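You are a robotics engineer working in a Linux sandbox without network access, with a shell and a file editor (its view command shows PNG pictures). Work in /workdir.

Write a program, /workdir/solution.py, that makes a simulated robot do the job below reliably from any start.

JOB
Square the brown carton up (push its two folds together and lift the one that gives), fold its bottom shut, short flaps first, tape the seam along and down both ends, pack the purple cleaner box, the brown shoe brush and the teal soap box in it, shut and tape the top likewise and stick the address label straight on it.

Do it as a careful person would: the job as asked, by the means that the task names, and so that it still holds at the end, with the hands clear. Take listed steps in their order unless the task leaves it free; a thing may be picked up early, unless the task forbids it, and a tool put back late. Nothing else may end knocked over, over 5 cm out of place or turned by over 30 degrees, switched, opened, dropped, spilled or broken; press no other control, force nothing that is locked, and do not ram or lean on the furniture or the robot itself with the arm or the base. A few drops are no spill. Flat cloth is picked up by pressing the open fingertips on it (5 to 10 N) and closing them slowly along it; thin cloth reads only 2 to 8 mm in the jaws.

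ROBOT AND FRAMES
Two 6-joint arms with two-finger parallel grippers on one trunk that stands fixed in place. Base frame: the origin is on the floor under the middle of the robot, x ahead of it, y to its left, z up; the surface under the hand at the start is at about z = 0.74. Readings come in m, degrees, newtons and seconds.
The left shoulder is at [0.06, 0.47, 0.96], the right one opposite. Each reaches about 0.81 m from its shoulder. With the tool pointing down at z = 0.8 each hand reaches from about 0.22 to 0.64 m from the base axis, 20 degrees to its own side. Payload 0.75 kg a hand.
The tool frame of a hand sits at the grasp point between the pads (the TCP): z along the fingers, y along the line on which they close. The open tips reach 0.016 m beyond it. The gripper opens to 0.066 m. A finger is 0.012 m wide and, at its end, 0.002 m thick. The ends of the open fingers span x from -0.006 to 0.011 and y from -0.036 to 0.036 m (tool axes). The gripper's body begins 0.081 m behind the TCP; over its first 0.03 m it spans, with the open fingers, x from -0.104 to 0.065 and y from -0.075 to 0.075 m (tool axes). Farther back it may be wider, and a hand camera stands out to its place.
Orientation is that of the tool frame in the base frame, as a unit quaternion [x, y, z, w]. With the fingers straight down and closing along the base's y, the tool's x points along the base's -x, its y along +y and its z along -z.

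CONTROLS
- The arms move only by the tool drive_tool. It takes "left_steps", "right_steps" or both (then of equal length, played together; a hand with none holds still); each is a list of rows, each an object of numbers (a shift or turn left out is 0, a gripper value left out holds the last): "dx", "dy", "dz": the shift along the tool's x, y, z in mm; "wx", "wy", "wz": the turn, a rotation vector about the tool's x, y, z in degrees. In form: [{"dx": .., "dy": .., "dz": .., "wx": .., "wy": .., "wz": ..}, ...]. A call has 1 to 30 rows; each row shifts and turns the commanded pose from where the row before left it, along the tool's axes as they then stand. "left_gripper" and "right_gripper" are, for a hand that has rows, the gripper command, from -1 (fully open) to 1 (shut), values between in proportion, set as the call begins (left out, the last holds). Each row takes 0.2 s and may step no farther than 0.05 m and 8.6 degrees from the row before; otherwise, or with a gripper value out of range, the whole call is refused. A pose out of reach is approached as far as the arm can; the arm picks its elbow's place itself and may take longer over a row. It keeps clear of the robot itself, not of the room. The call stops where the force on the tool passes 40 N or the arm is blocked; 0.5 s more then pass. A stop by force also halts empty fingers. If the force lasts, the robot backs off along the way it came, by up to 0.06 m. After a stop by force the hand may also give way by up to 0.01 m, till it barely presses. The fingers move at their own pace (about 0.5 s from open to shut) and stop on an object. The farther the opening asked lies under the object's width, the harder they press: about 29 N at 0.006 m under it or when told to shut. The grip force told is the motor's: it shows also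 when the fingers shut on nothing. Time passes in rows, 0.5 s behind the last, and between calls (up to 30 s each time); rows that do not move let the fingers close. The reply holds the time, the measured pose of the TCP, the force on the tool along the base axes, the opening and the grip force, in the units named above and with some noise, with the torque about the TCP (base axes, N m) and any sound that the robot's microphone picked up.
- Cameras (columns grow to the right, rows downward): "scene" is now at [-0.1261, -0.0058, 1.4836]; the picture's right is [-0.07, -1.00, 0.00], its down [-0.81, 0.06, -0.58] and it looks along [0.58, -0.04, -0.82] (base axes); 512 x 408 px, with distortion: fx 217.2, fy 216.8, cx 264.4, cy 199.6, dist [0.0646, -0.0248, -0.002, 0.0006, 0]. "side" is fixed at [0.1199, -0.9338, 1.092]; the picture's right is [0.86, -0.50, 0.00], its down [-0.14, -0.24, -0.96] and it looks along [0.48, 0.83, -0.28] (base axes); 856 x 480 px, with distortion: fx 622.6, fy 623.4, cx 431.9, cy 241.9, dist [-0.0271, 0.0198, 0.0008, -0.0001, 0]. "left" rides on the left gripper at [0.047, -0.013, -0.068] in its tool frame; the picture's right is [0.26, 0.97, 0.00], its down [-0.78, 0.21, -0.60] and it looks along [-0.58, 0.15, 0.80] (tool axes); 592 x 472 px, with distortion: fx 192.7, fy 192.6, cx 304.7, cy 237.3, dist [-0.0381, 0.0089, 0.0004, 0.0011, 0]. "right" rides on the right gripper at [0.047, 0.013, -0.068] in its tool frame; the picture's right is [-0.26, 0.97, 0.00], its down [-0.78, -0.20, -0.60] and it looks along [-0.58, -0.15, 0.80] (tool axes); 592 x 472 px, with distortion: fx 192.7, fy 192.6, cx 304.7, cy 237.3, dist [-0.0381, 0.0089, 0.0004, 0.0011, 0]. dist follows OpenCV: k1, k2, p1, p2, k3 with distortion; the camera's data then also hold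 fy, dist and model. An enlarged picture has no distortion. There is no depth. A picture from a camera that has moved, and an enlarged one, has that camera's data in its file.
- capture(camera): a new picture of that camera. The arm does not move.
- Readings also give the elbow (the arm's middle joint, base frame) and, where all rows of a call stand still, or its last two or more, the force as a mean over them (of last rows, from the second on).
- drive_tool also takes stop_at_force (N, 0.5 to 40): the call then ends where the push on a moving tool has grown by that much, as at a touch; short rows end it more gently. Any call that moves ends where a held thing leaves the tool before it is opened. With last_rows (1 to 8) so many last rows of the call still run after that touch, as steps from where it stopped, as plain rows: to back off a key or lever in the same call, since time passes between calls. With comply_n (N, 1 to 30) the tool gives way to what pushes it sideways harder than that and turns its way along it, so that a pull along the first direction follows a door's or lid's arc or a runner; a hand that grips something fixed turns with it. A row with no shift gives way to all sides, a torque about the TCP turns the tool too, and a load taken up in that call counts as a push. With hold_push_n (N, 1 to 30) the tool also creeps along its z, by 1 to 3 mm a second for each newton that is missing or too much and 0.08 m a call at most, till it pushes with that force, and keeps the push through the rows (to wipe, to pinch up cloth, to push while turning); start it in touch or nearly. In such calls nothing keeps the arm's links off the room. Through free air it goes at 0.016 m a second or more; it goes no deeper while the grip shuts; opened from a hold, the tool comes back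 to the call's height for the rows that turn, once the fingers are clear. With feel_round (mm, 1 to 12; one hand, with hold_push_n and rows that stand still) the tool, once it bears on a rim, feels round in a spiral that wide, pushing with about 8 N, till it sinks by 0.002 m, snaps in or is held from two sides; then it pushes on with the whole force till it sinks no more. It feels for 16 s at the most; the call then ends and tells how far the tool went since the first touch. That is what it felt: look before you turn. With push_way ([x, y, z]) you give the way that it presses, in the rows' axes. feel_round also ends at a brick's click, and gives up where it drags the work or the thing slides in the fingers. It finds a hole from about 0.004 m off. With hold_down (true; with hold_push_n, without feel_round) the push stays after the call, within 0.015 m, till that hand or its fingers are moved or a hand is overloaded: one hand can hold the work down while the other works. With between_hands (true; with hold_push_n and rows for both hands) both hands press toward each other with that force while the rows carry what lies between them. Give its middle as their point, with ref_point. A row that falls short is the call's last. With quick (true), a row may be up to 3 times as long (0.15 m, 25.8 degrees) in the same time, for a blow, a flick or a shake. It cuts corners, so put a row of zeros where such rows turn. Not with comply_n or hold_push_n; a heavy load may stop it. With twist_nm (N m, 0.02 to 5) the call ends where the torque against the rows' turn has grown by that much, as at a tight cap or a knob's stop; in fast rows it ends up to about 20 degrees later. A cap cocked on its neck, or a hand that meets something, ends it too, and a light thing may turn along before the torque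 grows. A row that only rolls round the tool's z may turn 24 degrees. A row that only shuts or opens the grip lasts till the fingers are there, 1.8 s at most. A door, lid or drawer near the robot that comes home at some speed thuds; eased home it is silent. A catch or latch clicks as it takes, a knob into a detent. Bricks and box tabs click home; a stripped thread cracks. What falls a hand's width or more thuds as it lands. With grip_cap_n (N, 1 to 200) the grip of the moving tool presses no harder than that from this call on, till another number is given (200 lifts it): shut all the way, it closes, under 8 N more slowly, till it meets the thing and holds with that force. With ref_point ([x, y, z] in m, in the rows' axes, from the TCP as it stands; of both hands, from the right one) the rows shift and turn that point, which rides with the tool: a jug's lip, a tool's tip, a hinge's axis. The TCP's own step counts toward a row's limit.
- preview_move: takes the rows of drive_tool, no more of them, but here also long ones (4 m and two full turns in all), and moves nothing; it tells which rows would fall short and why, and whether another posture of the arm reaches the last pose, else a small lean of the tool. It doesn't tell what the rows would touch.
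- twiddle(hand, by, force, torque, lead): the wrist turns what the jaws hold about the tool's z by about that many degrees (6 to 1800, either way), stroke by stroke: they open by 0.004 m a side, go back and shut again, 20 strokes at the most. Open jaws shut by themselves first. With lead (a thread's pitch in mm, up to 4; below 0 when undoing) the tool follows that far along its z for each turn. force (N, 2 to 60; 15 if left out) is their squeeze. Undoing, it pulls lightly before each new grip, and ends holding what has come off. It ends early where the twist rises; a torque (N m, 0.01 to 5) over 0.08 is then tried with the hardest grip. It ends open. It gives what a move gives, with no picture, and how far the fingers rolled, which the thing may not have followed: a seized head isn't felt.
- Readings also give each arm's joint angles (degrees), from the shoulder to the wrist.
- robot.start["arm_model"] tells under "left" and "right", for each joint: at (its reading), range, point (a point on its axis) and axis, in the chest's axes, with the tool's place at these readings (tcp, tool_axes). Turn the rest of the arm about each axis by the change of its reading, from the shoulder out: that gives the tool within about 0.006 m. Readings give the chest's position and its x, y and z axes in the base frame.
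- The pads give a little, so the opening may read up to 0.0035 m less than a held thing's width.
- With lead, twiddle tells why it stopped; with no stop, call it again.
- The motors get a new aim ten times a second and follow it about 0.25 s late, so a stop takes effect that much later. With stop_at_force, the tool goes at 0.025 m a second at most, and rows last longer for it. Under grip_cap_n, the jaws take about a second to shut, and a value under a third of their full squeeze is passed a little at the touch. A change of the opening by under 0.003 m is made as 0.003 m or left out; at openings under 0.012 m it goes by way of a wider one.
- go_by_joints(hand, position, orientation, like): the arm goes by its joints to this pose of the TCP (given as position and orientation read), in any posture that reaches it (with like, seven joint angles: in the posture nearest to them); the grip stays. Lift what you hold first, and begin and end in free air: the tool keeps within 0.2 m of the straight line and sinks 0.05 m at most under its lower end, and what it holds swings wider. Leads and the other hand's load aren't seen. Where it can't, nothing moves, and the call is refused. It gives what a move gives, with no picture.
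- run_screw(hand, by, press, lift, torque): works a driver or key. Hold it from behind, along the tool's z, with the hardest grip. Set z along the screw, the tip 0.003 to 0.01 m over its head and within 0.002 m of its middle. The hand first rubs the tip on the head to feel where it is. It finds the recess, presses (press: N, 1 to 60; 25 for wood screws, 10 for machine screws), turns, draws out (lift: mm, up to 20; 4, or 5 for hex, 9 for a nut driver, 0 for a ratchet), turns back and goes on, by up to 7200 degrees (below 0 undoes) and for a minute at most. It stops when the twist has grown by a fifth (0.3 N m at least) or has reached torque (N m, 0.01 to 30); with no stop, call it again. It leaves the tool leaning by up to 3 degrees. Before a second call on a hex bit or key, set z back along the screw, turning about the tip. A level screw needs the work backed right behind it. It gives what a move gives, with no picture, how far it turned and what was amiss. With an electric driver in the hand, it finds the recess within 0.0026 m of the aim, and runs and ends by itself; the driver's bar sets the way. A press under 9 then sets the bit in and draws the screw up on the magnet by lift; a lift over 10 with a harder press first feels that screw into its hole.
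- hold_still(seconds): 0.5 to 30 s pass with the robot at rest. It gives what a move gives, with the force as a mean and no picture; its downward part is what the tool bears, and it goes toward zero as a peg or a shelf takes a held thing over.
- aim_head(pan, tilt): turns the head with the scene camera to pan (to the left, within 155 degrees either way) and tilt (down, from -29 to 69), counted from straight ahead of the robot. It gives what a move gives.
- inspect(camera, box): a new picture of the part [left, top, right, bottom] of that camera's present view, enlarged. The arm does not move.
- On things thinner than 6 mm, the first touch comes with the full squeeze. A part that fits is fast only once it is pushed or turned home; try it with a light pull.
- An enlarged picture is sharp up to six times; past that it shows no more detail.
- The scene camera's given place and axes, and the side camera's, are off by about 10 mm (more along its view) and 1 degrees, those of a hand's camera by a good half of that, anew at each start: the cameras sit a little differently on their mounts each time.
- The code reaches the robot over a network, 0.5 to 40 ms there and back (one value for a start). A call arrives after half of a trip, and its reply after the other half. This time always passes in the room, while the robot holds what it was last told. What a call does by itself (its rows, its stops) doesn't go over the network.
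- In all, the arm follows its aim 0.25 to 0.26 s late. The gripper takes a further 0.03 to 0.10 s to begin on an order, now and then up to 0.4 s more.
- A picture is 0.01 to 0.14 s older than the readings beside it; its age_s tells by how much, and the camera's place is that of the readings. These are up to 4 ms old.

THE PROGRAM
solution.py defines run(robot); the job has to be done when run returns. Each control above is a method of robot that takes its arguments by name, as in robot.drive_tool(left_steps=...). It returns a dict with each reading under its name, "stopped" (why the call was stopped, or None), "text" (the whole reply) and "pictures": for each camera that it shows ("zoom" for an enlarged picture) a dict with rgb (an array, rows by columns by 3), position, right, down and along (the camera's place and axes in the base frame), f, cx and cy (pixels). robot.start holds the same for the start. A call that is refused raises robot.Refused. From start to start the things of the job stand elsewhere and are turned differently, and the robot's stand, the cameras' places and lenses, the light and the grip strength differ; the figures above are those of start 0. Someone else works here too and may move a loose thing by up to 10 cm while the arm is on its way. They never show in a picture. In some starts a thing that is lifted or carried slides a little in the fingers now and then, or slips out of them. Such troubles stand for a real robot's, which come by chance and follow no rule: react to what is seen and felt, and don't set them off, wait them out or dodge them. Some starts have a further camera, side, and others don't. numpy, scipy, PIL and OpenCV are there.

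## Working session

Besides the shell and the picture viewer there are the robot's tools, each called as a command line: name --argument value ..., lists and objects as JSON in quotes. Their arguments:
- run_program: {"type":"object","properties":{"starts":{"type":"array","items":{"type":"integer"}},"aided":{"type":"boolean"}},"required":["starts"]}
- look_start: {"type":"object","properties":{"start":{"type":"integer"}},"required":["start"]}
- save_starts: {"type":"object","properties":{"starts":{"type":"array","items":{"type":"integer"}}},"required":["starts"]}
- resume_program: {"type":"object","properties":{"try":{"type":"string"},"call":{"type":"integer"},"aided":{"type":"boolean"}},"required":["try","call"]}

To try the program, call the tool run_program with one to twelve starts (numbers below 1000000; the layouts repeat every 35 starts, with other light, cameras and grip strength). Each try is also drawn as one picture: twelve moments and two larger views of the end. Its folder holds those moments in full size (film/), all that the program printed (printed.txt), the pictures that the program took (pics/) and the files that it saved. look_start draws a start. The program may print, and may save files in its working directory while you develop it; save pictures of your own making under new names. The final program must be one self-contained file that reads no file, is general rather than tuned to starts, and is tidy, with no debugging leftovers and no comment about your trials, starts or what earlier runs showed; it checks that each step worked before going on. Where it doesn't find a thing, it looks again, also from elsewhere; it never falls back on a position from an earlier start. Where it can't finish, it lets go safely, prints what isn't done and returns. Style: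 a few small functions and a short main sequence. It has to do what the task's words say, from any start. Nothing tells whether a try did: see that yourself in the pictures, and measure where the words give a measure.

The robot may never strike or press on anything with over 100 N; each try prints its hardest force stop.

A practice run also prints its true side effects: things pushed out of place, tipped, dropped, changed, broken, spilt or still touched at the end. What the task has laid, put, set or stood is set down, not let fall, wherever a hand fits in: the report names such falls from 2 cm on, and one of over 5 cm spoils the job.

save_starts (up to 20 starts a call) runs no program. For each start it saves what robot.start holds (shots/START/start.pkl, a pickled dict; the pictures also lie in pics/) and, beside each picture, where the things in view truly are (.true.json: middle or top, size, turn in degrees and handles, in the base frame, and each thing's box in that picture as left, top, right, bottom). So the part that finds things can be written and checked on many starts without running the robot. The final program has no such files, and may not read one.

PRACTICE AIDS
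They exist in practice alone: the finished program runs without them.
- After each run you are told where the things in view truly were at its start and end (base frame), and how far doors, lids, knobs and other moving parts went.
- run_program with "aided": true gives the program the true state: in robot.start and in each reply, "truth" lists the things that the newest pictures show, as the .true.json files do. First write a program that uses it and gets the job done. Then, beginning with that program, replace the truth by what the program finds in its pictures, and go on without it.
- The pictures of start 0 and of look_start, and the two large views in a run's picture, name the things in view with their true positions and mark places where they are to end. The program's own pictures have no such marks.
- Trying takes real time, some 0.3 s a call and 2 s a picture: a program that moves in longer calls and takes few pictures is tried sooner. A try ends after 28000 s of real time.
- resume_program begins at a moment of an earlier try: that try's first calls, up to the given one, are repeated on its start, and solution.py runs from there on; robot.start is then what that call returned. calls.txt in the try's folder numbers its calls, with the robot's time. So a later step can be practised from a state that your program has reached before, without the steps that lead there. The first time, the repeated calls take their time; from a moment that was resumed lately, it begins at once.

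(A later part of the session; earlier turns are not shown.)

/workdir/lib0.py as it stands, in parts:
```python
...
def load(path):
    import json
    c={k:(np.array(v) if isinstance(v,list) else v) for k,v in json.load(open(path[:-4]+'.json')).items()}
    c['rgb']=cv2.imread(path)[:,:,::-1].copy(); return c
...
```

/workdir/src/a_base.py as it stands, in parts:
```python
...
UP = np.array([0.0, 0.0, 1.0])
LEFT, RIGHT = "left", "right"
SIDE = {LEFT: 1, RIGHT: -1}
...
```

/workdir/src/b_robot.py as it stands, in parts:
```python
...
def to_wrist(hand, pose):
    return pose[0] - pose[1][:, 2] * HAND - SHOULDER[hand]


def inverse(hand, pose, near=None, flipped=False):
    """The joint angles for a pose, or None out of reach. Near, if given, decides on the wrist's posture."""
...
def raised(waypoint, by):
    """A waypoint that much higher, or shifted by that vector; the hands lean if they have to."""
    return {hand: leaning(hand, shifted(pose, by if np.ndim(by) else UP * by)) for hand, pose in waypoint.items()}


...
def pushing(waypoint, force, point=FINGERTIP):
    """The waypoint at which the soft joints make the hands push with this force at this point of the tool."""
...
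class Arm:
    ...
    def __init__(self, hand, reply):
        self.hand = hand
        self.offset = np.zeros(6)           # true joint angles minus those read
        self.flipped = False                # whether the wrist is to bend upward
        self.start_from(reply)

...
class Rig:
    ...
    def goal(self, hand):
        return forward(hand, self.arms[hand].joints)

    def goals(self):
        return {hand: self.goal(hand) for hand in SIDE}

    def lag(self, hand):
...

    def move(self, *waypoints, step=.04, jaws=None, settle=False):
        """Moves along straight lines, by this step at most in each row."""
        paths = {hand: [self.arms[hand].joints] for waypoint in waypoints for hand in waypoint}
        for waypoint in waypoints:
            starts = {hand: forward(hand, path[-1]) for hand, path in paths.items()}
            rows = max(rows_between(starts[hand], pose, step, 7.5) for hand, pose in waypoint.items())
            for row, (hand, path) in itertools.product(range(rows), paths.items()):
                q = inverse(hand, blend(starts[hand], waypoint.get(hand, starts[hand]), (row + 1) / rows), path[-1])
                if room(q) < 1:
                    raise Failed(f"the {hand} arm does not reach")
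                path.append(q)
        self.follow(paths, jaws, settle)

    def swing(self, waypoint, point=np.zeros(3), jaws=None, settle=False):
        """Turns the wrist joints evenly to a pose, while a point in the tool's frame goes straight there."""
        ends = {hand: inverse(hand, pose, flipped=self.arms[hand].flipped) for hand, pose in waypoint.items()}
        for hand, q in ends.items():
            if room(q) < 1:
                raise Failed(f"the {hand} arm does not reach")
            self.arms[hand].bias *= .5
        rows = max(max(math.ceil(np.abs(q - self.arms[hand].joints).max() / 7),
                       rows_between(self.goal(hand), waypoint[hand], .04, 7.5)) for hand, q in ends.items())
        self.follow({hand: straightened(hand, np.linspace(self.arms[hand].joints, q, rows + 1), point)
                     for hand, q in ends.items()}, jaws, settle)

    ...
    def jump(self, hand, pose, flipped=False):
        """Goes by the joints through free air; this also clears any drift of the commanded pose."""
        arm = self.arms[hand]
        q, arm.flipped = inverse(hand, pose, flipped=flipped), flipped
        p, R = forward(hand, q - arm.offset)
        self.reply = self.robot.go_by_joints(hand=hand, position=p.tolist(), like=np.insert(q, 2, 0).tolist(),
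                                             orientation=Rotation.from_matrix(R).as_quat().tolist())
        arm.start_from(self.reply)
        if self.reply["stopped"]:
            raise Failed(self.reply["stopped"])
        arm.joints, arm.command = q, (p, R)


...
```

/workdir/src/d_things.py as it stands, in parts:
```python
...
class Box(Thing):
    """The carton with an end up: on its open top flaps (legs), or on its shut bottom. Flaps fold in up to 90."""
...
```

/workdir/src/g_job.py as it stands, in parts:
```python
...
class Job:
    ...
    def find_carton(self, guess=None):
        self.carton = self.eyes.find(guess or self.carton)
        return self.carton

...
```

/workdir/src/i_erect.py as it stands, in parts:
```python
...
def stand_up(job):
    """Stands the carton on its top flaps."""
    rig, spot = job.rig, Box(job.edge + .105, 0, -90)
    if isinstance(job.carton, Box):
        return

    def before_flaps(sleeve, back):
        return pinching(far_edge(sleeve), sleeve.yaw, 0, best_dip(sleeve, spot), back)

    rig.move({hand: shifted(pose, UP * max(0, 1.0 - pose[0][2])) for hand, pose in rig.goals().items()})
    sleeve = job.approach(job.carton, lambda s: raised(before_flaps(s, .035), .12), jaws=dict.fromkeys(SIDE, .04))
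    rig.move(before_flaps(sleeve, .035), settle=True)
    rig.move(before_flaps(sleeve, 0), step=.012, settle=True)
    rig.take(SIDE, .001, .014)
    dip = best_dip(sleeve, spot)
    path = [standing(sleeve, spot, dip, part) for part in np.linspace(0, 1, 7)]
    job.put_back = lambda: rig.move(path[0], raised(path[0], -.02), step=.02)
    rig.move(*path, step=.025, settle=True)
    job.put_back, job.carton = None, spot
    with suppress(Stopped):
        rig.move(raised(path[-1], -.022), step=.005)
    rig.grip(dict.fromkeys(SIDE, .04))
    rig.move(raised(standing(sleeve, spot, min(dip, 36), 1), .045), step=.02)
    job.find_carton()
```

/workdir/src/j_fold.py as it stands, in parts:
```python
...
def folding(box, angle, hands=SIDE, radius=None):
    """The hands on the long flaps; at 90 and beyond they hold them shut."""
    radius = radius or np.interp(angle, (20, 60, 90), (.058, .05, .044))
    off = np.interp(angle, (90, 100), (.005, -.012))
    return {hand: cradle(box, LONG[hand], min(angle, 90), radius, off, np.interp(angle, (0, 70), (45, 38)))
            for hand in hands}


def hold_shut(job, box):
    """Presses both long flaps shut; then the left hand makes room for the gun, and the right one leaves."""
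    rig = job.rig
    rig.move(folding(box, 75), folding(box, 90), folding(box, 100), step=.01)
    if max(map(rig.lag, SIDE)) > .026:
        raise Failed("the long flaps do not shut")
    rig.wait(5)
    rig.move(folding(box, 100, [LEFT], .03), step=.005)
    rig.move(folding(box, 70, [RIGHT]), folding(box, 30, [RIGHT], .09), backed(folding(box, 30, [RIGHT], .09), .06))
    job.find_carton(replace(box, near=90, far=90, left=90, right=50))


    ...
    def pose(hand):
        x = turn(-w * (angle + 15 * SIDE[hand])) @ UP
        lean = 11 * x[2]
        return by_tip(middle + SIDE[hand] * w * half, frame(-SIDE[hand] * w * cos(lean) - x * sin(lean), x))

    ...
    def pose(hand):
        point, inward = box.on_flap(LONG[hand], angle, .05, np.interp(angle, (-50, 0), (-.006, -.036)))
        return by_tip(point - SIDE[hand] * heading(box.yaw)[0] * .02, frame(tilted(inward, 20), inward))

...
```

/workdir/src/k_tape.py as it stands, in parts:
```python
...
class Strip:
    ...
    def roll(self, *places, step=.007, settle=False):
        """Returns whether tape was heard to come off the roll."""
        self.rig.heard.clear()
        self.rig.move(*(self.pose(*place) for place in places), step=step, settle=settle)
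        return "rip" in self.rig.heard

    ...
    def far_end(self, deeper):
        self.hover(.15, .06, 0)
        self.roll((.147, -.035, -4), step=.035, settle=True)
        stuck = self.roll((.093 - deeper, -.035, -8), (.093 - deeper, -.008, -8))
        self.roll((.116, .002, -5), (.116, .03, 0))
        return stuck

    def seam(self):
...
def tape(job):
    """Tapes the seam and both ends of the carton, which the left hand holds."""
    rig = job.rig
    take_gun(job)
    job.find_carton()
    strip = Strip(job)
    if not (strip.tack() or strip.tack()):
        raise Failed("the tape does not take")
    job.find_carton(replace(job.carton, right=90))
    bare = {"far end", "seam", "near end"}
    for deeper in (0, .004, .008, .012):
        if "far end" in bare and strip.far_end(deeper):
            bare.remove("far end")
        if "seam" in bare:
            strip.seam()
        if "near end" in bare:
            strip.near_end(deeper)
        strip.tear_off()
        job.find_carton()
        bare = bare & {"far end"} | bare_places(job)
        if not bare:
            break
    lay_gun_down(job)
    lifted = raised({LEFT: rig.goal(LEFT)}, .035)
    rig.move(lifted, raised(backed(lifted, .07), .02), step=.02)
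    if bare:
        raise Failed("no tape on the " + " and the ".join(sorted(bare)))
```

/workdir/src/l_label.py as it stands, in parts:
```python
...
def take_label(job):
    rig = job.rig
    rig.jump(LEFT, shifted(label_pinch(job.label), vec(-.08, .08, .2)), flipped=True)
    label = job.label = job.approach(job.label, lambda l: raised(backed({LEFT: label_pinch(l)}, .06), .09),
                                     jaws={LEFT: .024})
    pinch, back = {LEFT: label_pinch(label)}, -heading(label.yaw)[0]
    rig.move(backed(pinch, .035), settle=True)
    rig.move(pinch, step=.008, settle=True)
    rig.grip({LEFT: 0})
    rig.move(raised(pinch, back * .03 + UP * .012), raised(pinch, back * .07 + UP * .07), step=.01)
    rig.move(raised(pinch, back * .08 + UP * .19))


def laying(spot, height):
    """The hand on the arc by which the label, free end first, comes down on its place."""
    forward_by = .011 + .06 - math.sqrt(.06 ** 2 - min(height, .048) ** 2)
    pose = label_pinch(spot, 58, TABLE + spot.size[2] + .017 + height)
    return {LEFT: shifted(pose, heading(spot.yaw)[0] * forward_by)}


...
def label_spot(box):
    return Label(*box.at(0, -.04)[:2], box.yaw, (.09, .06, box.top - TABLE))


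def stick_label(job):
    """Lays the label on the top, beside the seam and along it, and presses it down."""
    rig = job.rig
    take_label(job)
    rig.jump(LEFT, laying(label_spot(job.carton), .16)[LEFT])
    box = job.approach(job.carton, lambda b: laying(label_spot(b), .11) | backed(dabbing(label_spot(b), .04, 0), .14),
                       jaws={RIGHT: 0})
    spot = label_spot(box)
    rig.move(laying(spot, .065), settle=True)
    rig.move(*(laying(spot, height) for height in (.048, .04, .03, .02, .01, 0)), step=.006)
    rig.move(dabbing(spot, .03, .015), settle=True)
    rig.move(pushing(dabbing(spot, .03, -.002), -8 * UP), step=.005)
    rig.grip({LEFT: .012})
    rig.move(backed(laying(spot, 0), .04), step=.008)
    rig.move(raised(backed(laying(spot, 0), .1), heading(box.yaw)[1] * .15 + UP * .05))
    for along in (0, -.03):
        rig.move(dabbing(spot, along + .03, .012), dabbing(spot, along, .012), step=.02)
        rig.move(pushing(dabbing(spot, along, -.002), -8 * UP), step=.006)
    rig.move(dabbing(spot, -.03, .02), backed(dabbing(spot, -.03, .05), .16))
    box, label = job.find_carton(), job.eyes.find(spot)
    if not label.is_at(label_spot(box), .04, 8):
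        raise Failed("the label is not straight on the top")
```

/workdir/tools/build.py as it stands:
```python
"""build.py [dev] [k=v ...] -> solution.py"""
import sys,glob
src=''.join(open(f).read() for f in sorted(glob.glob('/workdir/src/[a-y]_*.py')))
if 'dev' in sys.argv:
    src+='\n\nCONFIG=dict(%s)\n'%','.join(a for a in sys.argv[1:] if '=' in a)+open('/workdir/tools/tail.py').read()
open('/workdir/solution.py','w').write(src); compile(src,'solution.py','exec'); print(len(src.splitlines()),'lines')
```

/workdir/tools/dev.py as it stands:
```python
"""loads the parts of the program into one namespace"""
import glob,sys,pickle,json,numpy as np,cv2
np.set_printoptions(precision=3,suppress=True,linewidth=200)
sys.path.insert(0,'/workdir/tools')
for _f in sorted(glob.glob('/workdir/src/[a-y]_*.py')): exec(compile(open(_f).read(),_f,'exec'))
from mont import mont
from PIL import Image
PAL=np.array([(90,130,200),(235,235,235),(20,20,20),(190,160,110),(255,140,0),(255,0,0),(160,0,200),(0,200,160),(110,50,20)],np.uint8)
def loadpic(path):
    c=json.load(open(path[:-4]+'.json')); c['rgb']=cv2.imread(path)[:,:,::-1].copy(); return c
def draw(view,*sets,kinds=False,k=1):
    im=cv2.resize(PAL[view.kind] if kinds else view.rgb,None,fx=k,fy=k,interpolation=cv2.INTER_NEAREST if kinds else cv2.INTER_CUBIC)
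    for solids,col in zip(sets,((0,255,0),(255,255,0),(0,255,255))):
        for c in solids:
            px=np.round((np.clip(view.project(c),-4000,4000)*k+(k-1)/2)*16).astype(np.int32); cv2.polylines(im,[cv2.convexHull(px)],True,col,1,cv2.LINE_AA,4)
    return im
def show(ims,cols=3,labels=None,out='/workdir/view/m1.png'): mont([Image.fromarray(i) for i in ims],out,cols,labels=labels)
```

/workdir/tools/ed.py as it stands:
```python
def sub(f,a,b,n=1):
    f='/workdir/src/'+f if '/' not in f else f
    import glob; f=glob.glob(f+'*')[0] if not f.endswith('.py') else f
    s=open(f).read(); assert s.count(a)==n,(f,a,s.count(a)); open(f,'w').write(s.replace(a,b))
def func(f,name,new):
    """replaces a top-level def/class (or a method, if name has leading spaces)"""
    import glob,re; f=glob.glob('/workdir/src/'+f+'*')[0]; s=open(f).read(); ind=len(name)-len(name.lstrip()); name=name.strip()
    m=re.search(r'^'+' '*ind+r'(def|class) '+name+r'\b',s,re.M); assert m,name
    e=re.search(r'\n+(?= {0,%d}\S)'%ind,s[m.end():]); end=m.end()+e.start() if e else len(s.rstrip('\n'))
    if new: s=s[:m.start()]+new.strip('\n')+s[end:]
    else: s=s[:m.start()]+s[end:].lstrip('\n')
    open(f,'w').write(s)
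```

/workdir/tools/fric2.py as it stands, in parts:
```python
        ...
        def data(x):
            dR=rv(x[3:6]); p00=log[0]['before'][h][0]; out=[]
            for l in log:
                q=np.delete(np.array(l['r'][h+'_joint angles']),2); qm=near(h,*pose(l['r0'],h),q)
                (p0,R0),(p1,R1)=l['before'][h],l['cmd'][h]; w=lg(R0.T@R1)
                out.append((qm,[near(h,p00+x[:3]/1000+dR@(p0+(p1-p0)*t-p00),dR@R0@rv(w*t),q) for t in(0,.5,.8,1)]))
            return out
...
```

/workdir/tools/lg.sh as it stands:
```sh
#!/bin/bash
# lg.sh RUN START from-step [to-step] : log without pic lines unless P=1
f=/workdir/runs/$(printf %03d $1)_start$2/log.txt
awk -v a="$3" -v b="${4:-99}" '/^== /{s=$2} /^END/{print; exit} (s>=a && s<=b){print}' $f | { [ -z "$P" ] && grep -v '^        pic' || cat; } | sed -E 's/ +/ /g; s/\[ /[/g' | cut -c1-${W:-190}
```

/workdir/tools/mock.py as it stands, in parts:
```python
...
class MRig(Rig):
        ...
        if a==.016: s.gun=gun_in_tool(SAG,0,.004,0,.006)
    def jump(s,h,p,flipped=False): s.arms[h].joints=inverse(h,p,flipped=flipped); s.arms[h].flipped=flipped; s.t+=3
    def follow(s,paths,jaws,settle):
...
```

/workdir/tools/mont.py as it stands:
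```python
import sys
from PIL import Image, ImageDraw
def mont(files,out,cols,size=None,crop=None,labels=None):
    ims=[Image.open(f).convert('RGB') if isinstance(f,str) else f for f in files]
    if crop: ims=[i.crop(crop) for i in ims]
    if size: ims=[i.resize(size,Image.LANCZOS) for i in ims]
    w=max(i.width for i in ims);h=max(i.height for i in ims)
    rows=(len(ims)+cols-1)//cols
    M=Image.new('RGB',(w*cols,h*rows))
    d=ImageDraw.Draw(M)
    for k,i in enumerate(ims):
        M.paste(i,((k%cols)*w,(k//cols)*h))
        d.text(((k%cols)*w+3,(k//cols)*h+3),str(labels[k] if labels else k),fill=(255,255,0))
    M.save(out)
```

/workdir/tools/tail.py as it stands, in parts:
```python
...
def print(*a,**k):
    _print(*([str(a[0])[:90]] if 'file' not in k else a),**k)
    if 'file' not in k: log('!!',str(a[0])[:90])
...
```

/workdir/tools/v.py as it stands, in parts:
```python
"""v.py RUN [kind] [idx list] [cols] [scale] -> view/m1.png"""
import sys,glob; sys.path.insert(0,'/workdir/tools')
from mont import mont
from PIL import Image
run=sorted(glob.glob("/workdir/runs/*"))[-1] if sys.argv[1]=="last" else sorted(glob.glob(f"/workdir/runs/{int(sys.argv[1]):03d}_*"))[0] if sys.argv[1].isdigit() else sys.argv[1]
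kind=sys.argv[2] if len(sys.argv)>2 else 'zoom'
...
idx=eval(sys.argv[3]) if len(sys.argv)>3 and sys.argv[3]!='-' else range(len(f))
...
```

```bash
cd /workdir/tools && P=1 ./lg.sh 79 13 14 14 | grep -v ' d1 ' | cut -c1-170 | head -40; tail -n 12 ../runs/079_start13/log.txt | cut -c1-200 | grep label; python v.py 79 zoom "[5,20,23,32,84,88,127,-6,-1]" 3 .8
```

```text
== 14 stick_label after call 785 t=929.6 real 495
 786 931.6 take_label:2 g0 L[118 39 78] w66 F14 
 787 933.1 take_label:3 d5 L[-3 -1 -2] w24 F10 
 pic134 c[0.413 -0.044 0.787] yaw7.6 uz-0.00 vz1.00 th89 bb90 bt90 ft90 lb90 lt90 rt90
 find pic135 take_label:3 label (0.565 0.064 15) err[10 -4] -2 z0.815 tilt0 0.2s
 790 934.7 take_label:6 d4 L[-2 1 0] w24 F12 
 pic136 c[0.413 -0.044 0.787] yaw7.6 uz-0.00 vz1.00 th89 bb90 bt90 ft90 lb90 lt90 rt90
 793 937.2 take_label:7 d6 L[1 0 -2] w24 F14 
 pic137 c[0.413 -0.044 0.787] yaw7.6 uz-0.00 vz1.00 th89 bb90 bt90 fb90 ft90 lb90 lt90
 797 940.0 take_label:8 d3 L[1 -1 9] w0 F4 
 pic138 c[0.413 -0.044 0.787] yaw7.6 uz-0.00 vz1.00 th89 bb90 bt90 fb90 ft90 lb90 lt90
 799 943.2 take_label:9 d13 L[-1 -1 3] w0 F13 
 pic139 c[0.397 -0.053 0.787] yaw11.3 uz-0.00 vz1.00 th89 bb90 bt90 ft90 lb90 lt90 rt90
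 801 944.8 take_label:10 d5 L[0 -2 3] w0 F7 
 pic140 c[0.397 -0.053 0.787] yaw11.3 uz0.00 vz1.00 th89 bb90 bt90 ft90 lt90 rt90
 REFUSED go_by_joints stick_label:4 it found no way there; nothing moved
!! stick_label: it found no way there; nothing moved
 803 946.6 let_go:11 d3 L[0 -3 3] w30 F2 R[2 0 9] w66 F5 
 804 947.7 let_go:11 d3 L[-2 -1 4] w30 F13 R[0 0 7] w66 F7 
 805 948.8 let_go:11 d3 L[-3 -2 3] w30 F7 R[-1 0 8] w66 F7 
 806 951.7 let_go:11 g0 L[-129 215 -3] w30 F8 
 807 954.2 let_go:11 g0 R[-107 145 4] w66 F10 
 808 957.0 take_label:2 g0 L[158 -135 -23] w30 F7 
 809 958.6 take_label:3 d5 L[-1 -2 -2] w24 F11 
 pic141 c[0.397 -0.053 0.787] yaw11.3 uz-0.00 vz1.00 th89 bb90 bt90 fb90 ft90 lb90 lt90 rt90
 FIND FAILED pic143 Label(x=0.5646169438922546, y=0.0639368534049387, yaw=15.25, size=(0.09, 0.06, 0.075), colours=(1,), name='label') | c[0.397 -0.053 0.787] yaw11.3 uz-
!! stick_label: the label is not to be seen
 815 961.5 let_go:11 d3 L[-1 -3 -3] w54 F1 R[1 0 -6] w66 F7 
 816 962.6 let_go:11 d3 L[0 1 2] w54 F12 R[2 0 -3] w66 F10 
 817 964.0 let_go:11 d4 L[-2 0 2] w54 F7 R[2 1 -2] w66 F9 
 818 966.8 let_go:11 g0 L[-157 163 -1] w54 F7 
 819 967.7 let_go:11 g0 R[0 0 -43] w66 F7 
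END 820 967.7 c[0.398 -0.053 0.787] yaw11.3 uz0.00 vz1.00 th89 bt90 fb90 ft90 rb90 rt90
    address label: {'centre': [0.28, 0.308, 0.984], 'size': [0.06, 0.09, 0.0], 'yaw': -173.0, 'tilt': 90, 'foot_top_z': [0.931, 1.037]} 
9 /workdir/runs/079_start13
```

View /workdir/view/m1.png

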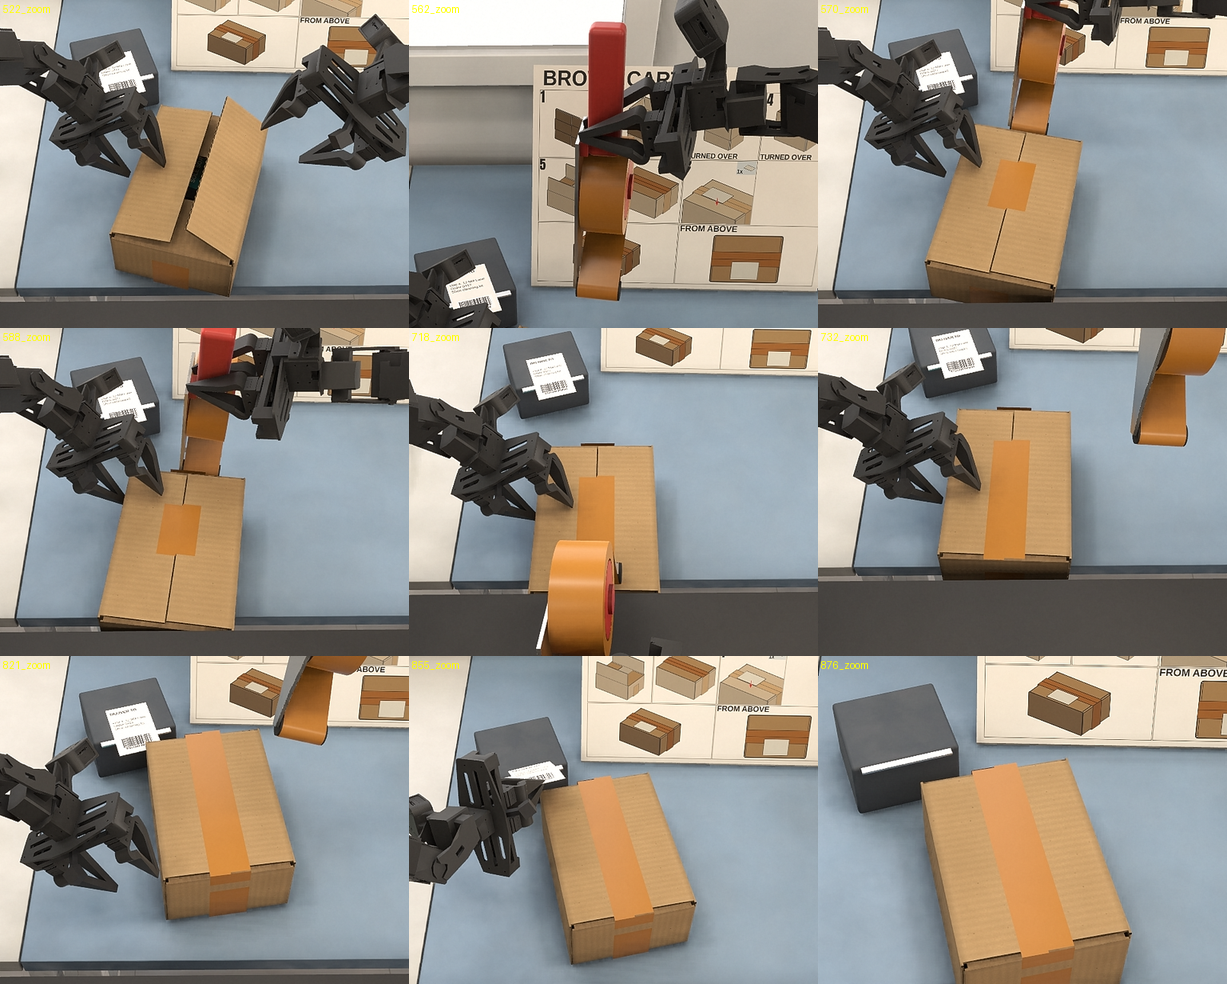

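```bash
cd /workdir/tools && cat > t16.py <<'E'
from dev import *
np.set_printoptions(precision=0)
f=open('/workdir/runs/079_start13/data.pkl','rb')
while True:
    try: d=pickle.load(f)
    except EOFError: break
    if d[0] in (786,790,797,801,806,808) and d[2]=='left': print(d[0],d[1],'read',d[9])
for b in (Box(.418,-.043,6,legs=False),Box(.355,-.045,-16,legs=False),Box(.44,-.05,-28,legs=False)):
  for h in (.16,.11,.048,0):
    p=laying(label_spot(b),h)[LEFT]; print(b.yaw,h,p[0]*1000,inverse(LEFT,p),np.linalg.norm(to_wrist(LEFT,p))*1000)
E
python t16.py; python v.py 79 zoom "[135,136,137,138,139,140]" 3 .8; ls ../runs/079_start13/pics | grep -c side
```

```text
786 take_label:2 read [ 45.   4. 125.  40. -21.  76.]
790 take_label:6 read [ 45.  41. 110.  23. -42.  96.]
797 take_label:8 read [ 44.  45. 101.  23. -39.  95.]
801 take_label:10 read [ 54.  16. 107.  61. -24.  58.]
806 let_go:11 read [ 39. -11. 109.   3.  87.  40.]
808 take_label:2 read [ 44.   2. 125.  36. -20.  79.]
6 0.16 [ 414.  -70. 1020.] [ 57.  28.  74.  -2.  26. 141.] 517.9228202854116
6 0.11 [414. -70. 970.] [ 57.  30.  79.  -2.  18. 141.] 502.7636401468089
6 0.048 [414. -70. 908.] [ 57.  35.  83.  -5.   8. 144.] 490.43760373206595
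6 0 [390. -73. 860.] [  60.   39.   88.  -79.    3. -141.] 475.72918624291447
-16 0.16 [ 341.  -69. 1020.] [57. 22. 83. 37. 29. 92.] 489.66281786398434
-16 0.11 [341. -69. 970.] [57. 25. 88. 48. 23. 80.] 473.5999422294862
-16 0.048 [341. -69. 908.] [57. 30. 92. 70. 18. 56.] 460.49394195858184
-16 0 [318. -62. 860.] [ 59.  33.  99. 102.  15.  25.] 438.1034357200036
-28 0.16 [ 421.  -70. 1020.] [46. 36. 59. 45. 51. 76.] 554.6658038509746
-28 0.11 [421. -70. 970.] [46. 38. 65. 51. 45. 68.] 540.5380505042388
-28 0.048 [421. -70. 908.] [46. 43. 70. 59. 40. 57.] 529.0927606230349
-28 0 [400. -59. 860.] [47. 43. 79. 70. 35. 43.] 502.41551120782657
6 /workdir/runs/079_start13
0
```

View /workdir/view/m1.png

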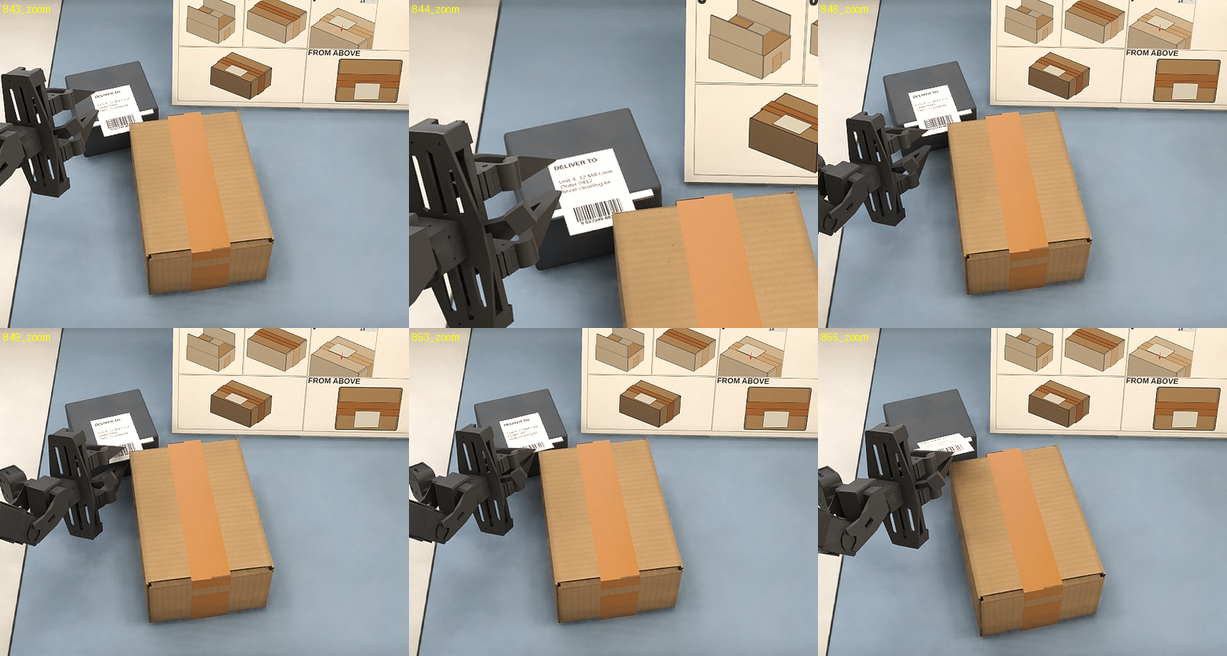

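```bash
cd /workdir/tools && cat > e2.py <<'E'
from ed import *
sub('j_fold','''    rig.move(folding(box, 100, [LEFT], .03), step=.005)
''','''    rig.move(pushing(folding(box, 91, [LEFT], .034), -17 * UP), step=.006)
''')
sub('k_tape','''    lifted = raised({LEFT: rig.goal(LEFT)}, .035)
''','''    lifted = raised({LEFT: rig.pose(LEFT)}, .02)
''')
sub('k_tape','''        self.roll((.116, .002, -5), (.116, .03, 0))
''','''        self.roll((.116, .002, -5), (.116, .03, 0))
        self.job.find_carton()
''')
sub('b_robot','''    def goals(self):
        return {hand: self.goal(hand) for hand in SIDE}
''','''    def poses(self):
        return {hand: self.pose(hand) for hand in SIDE}
''')
import re,glob
for f in glob.glob('/workdir/src/*.py'):
    s=open(f).read(); open(f,'w').write(s.replace('rig.goals()','rig.poses()'))
sub('b_robot','''        self.flipped = False                # whether the wrist is to bend upward
''','')
sub('b_robot','jaws=None, settle=False):\n        """Turns the wrist joints evenly to a pose, while a point in the tool\'s frame goes straight there."""','jaws=None, settle=False, flipped=False):\n        """Turns the wrist joints evenly to a pose, while a point in the tool\'s frame goes straight there."""')
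sub('b_robot','flipped=self.arms[hand].flipped)','flipped=flipped)')
sub('b_robot','q, arm.flipped = inverse(hand, pose, flipped=flipped), flipped','q = inverse(hand, pose, flipped=flipped)')
sub('l_label','jaws={LEFT: .024})','jaws={LEFT: .024}, flipped=True)')
sub('l_label','rig.jump(LEFT, laying(label_spot(job.carton), .16)[LEFT])','rig.swing(laying(label_spot(job.carton), .16))')
E
PYTHONPATH=. python e2.py; grep -n "flipped\|goals" *.py | grep -v "^e[0-9]" | grep -v "^exp" | head; python build.py dev src=78 'snap="far_end near_end take_label stick_label"' && timeout 300 python fake.py 5 x | tail -2
```

```text
mock.py:33:    def jump(s,h,p,flipped=False): s.arms[h].joints=inverse(h,p,flipped=flipped); s.arms[h].flipped=flipped; s.t+=3
1961 lines
park: the cleaner box did not get to its place
Not done: clear the work place; square the carton up; stand it on its top flaps; fold the 
```

resume_program --try "078_start13" --call 454 --aided true

```text
start 13: the program ran to its end; ended at 788 s after 184 calls; force stops 0; side effects: none; picture: runs/080_start13/film.png
truly, at the start (base frame, m): brown carton middle [0.43, -0.141, 0.742], turned -74.0 degrees; purple cleaner box middle [0.335, 0.04, 0.761], turned -155.0 degrees; brown carton inside top [0.392, -0.151, 0.818], turned -74.0 degrees; brown shoe brush middle [0.345, 0.166, 0.756], turned 56.0 degrees; teal soap box middle [0.446, 0.072, 0.754], turned -89.0 degrees; address label middle [0.555, 0.068, 0.815], turned -73.0 degrees; brown carton left bottom flap middle [0.343, -0.128, 0.748], turned to 0.0 degrees (shut 90.0, open 0.0); brown carton front bottom flap middle [0.349, -0.163, 0.742], turned to 0.0 degrees (shut 90.0, open 0.0); brown carton left wall middle [0.42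, -0.107, 0.748], turned to 2.0 degrees (shut 90.0, open 0.0); brown carton back bottom flap middle [0.39, -0.308, 0.751], turned to 0.0 degrees (shut 90.0, open 0.0); brown carton back wall middle [0.47, -0.285, 0.751], turned to 178.0 degrees (shut 90.0, open 0.0); brown carton left top flap middle [0.497, -0.085, 0.748], turned to 0.0 degrees (shut 90.0, open 0.0); brown carton front top flap middle [0.511, -0.118, 0.742], turned to 0.0 degrees (shut 90.0, open 0.0); brown carton right bottom flap middle [0.403, -0.34, 0.744], turned to -0.0 degrees (shut 90.0, open 0.0); brown carton back top flap middle [0.551, -0.262, 0.751], turned to 0.0 degrees (shut 90.0, open 0.0); brown carton right top flap middle [0.557, -0.297, 0.744], turned to -0.0 degrees (shut 90.0, open 0.0)
truly, at the end (base frame, m): brown carton middle [0.336, -0.108, 0.787], turned 166.0 degrees; address label middle [0.341, -0.071, 0.836], turned -102.0 degrees; folded teal t-shirt middle [0.429, 0.413, 0.771], turned -89.0 degrees; red tape gun middle [0.442, -0.48, 0.769], turned 8.0 degrees; folded teal t-shirt middle [0.431, 0.417, 0.75], turned -91.0 degrees; brown carton back top flap middle [0.361, 0.004, 0.833], turned to 90.1 degrees (shut 90.0, open 0.0); brown carton back wall middle [0.37, 0.041, 0.787], turned to 91.1 degrees (shut 90.0, open 0.0); brown carton right top flap middle [0.282, -0.015, 0.829], turned to 89.9 degrees (shut 90.0, open 0.0); brown carton front top flap middle [0.345, -0.071, 0.833], turned to 90.2 degrees (shut 90.0, open 0.0); brown carton right wall middle [0.245, -0.006, 0.787], turned to 88.9 degrees (shut 90.0, open 0.0); brown carton left top flap middle [0.425, -0.052, 0.829], turned to 89.9 degrees (shut 90.0, open 0.0); brown carton front bottom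 flap middle [0.345, -0.071, 0.742], turned to 90.0 degrees (shut 90.0, open 0.0); brown carton left wall middle [0.462, -0.06, 0.787], turned to 88.9 degrees (shut 90.0, open 0.0); yellow knob middle [0.313, -0.682, 0.75], turned 90.0 degrees
truly, parts that move: brown carton left bottom flap turns from 90 (shut) to 0 (open) degrees: 0 at the start, 0 to 89.8 on the way, 89.7 at the end; brown carton front bottom flap turns from 90 (shut) to 0 (open) degrees: 0 at the start, 0 to 90.1 on the way, 90 at the end; brown carton left wall turns from 90 (shut) to 0 (open) degrees: 2 at the start, 2 to 88.9 on the way, 88.9 at the end; brown carton back bottom flap turns from 90 (shut) to 0 (open) degrees: 0 at the start, 0 to 90.1 on the way, 90 at the end; brown carton back wall turns from 90 (shut) to 0 (open) degrees: 178 at the start, 91.1 to 178 on the way, 91.1 at the end; brown carton left top flap turns from 90 (shut) to 0 (open) degrees: 0 at the start, 0 to 99.2 on the way, 89.9 at the end; brown carton front top flap turns from 90 (shut) to 0 (open) degrees: 0 at the start, -48.5 to 90.3 on the way, 90.2 at the end; brown carton right bottom flap turns from 90 (shut) to 0 (open) degrees: -0 at the start, -0 to 89.8 on the way, 89.7 at the end
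stick_label: the carton is not to be seen
stick_label: the label is not to be seen
```

```bash
cd /workdir/tools && ./lg.sh 80 13 13 14 | grep -v ' d1 \|let_go' | sed -n '15,$p' | grep -v "take_gun\|tack:[23]" | cut -c1-150 | head -100; ls ../runs/080_start13/pics | grep -c zoom
```

```text
 470 592.2 hold_shut:3 d7 L[3 -3 13] w66 F14 R[3 4 15] w66 F25 
 471 597.7 hold_shut:6 h0 
 472 599.6 hold_shut:7 d7 L[5 -12 30] w66 F20 
 473 601.3 hold_shut:8 d6 R[-1 0 3] w66 F11 
 find pic2 hold_shut:9 carton (0.351 -0.041 -16) right52 err[2 0 0] | c[0.349 -0.041 0.787] yaw-16.2 uz-0.00 vz1.00 th89 bb90 bt90 ft53 lb90 lt90 rb90
 find pic4 tape:4 carton (0.351 -0.038 -16) right52 err[3 1 0] | c[0.348 -0.039 0.787] yaw-15.8 uz0.00 vz1.00 th89 bb90 bt90 ft53 lb90 lt90 rb90 rt90 
 gun cap1 sag5 skew-2 roller[0.194 0.021 0.016] [-5 3 0]
 gun cap2 sag7 skew-1 roller[0.193 0.026 0.021] [4 2 4]
 line pic5 [38 -14 125] 1 > [38 -15 125] 2 TRUE[33 -10 123] 3 lean-3
 gun cap3 sag7 skew-1 roller[0.193 0.026 0.021] [5 1 2]
 line pic6 [43 -18 69] -2 > [43 -16 69] -0 TRUE[38 -11 67] 1 lean-2
 499 637.5 tack:4 d20 R[1 2 22] w22 F11 heard: rip, rip 
 500 639.6 tack:5 d8 R[1 0 -2] w22 F10 heard: snap 
 find pic7 tape:8 carton (0.353 -0.038 -16) err[4 1 0] | c[0.348 -0.039 0.787] yaw-15.8 uz-0.00 vz1.00 th89 bb90 bt90 fb90 ft90 lb90 lt90 rt90 0.1s
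 502 641.4 far_end:1 d6 R[0 1 -7] w22 F14 
 gun cap4 sag4 skew0 roller[0.192 0.03 0.011] [3 0 6]
 line pic9 [146 -11 56] -5 > [146 -13 56] -4 TRUE[144 -5 50] -3 lean-2
 506 642.8 far_end:1 d2 R[0 1 -8] w22 F2 
 510 645.6 far_end:2 d4 R[3 0 1] w22 F2 
 514 650.0 far_end:3 d11 R[6 -5 7] w22 F15 heard: rip 
 516 652.6 far_end:4 d10 R[-4 2 5] w22 F18 
 find pic14 far_end:5 carton (0.353 -0.038 -16) err[4 0 0] | c[0.348 -0.038 0.787] yaw-15.9 uz-0.00 vz1.00 th89 bb90 bt90 fb90 ft90 lb90 lt90 rt90 0.1
 519 653.7 seam:2 d2 R[-1 0 -3] w22 F19 
 gun cap5 sag7 skew-0 roller[0.193 0.031 0.017] [2 -1 4]
 line pic15 [96 6 30] 1 > [96 10 30] 3 TRUE[98 15 26] 4 lean0
 522 655.0 seam:2 d2 R[-1 0 -2] w22 F12 
 524 657.6 seam:5 d7 R[4 -2 24] w22 F13 heard: rip 
 line pic16 [102 3 15] 3 > [102 1 15] 2 TRUE[100 1 12] 1 lean-2
 526 659.8 seam:5 d8 R[3 0 24] w22 F11 heard: rip, rip 
 line pic17 [54 -1 15] 2 > [54 -1 15] 2 TRUE[53 -1 12] 2 lean-0
 528 662.0 seam:5 d8 R[3 0 22] w22 F12 heard: rip 
 line pic18 [2 0 13] 2 > [2 0 13] 2 TRUE[2 -2 12] 1 lean-1
 530 664.2 seam:5 d8 R[4 0 23] w22 F11 heard: rip, rip 
 line pic19 [-47 1 14] 2 > [-47 1 14] 2 TRUE[-48 -2 11] 2 lean-1
 532 666.4 seam:5 d8 R[4 1 22] w22 F10 heard: rip, rip 
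 line pic20 [-98 3 13] 3 > [-98 0 13] 2 TRUE[-98 -2 11] 2 lean-1
 534 668.0 seam:9 d5 R[-1 1 1] w22 F13 
 535 674.5 near_end:1 d30 R[100 103 1] w22 F4 
 537 677.7 near_end:1 d13 R[3 1 -2] w22 F16 
 gun cap6 sag14 skew2 roller[0.19 0.035 0.045] [5 10 5]
 line pic23 [-111 28 29] 7 > [-110 15 28] 4 TRUE[-112 17 22] 7 lean62
 541 679.1 near_end:1 d2 R[2 1 -4] w22 F10 
 545 682.7 near_end:2 d8 R[0 -1 3] w22 F8 
 547 684.7 near_end:3 d7 R[-15 3 8] w23 F18 heard: rip 
 549 686.5 near_end:4 d6 R[2 -2 3] w23 F10 heard: rip 
 551 688.5 tear_off:2 d7 R[-1 -5 2] w23 F13 heard: snap 
 gun cap7 sag11 skew4 roller[0.191 0.041 0.035] [4 11 5]
 553 695.3 tear_off:4 d30 R[0 0 -4] w22 F11 
 gun cap8 sag27 skew1 roller[0.178 0.031 0.084] [3 4 2]
 find pic28 tape:18 carton (0.357 -0.035 -14) err[4 0 0] | c[0.353 -0.036 0.787] yaw-14.7 uz-0.00 vz1.00 th89 bb90 bt90 fb90 ft90 lb90 lt90 rt90 0.1s
 bare pic29 set()
 gun cap9 sag27 skew1 roller[0.178 0.031 0.084] [3 5 2]
 558 702.8 lay_gun_down:4 d30 R[8 -30 -56] w22 F15 
 559 706.9 lay_gun_down:4 d18 R[-3 0 -4] w22 F14 
 gun cap10 sag44 skew-4 roller[0.15 0.018 0.126] [-6 -2 8]
 561 708.1 lay_gun_down:7 d2 R[-2 -1 -5] w22 F2 
 564 713.6 lay_gun_down:9 d18 R[5 -1 5] w22 F5 
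 565 715.0 lay_gun_down:10 d3 R[4 -1 3] w55 F5 
 566 716.9 lay_gun_down:11 d7 R[2 1 7] w55 F7 
 567 719.2 tape:24 d9 L[2 4 1] w66 F7 
== 14 stick_label after call 567 t=719.2 real 236
 568 721.5 take_label:2 g0 L[44 63 75] w66 F13 
 569 723.1 take_label:3 d5 L[-1 -2 -3] w24 F10 
 find pic31 take_label:3 label (0.562 0.063 16) err[7 -5] -1 z0.815 tilt0 0.1s
 572 724.6 take_label:6 d4 L[2 -1 0] w24 F11 
 576 727.8 take_label:7 d6 L[-1 3 -4] w24 F13 
 580 730.6 take_label:8 d3 L[4 0 8] w0 F13 
 582 733.8 take_label:9 d13 L[0 -3 8] w0 F14 
 584 735.4 take_label:10 d5 L[-4 -1 9] w0 F6 
 586 737.8 stick_label:4 d9 L[-2 -1 -1] w0 F15 
 588 743.2 stick_label:5 d23 L[0 -1 -1] w0 F6 R[-1 2 3] w0 F11 
 find pic39 stick_label:5 carton (0.355 -0.034 -14) err[2 0 0] | c[0.352 -0.034 0.787] yaw-14.3 uz-0.00 vz1.00 th89 bb90 bt90 fb90 ft90 lb90 lt90 rt90
 591 744.5 stick_label:8 d3 L[0 -1 1] w0 F5 
 593 748.1 stick_label:9 d15 L[-1 -1 1] w0 F5 
 595 749.7 stick_label:10 d5 R[0 1 4] w0 F12 
 599 753.3 stick_label:11 d7 R[4 5 19] w0 F26 
 601 754.9 stick_label:12 d3 L[-2 -1 -2] w12 F4 
 603 756.7 stick_label:13 d6 L[1 0 3] w12 F15 
 605 758.6 stick_label:14 d7 L[-1 0 0] w12 F11 
 607 760.2 stick_label:16 d5 R[1 -1 3] w0 F15 
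 609 762.0 stick_label:17 d6 R[4 5 18] w0 F26 
 611 763.6 stick_label:16 d5 R[1 0 1] w0 F14 
 613 765.4 stick_label:17 d6 R[3 6 18] w0 F25 
 615 767.3 stick_label:18 d7 R[2 -1 -1] w0 F6 
 FIND FAILED pic53 Box(x=0.35675, y=-0.03537499999999999, yaw=-14.375, size=(0.228, 0.158, 0.096), colours=(3, 4), name='carton', legs=False, near=90,
!! stick_label: the carton is not to be seen
 626 777.8 take_label:2 g0 L[154 -137 -22] w42 F5 
 627 779.3 take_label:3 d5 L[-1 0 -2] w24 F11 
 FIND FAILED pic56 Label(x=0.5615018825656184, y=0.06326564998578937, yaw=15.875, size=(0.09, 0.06, 0.075), colours=(1,), name='label') | c[0.353 -0.0
!! stick_label: the label is not to be seen
END 638 788.0 c[0.353 -0.033 0.787] yaw-13.9 uz-0.00 vz1.00 th89 bt90 fb90 ft90 lb90 lt90 rt90
118
```

```bash
cd /workdir/tools && python v.py 80 zoom "[-22,-18,-17,-16,-15,-14,-12,-6,-1]" 3 .8; tail -n 12 ../runs/080_start13/log.txt | cut -c1-200 | grep label
```

```text
9 /workdir/runs/080_start13
    address label: {'centre': [0.341, -0.071, 0.836], 'size': [0.06, 0.09, 0.0], 'yaw': -102.0, 'tilt': 0, 'foot_top_z': [0.835, 0.837]} 
```

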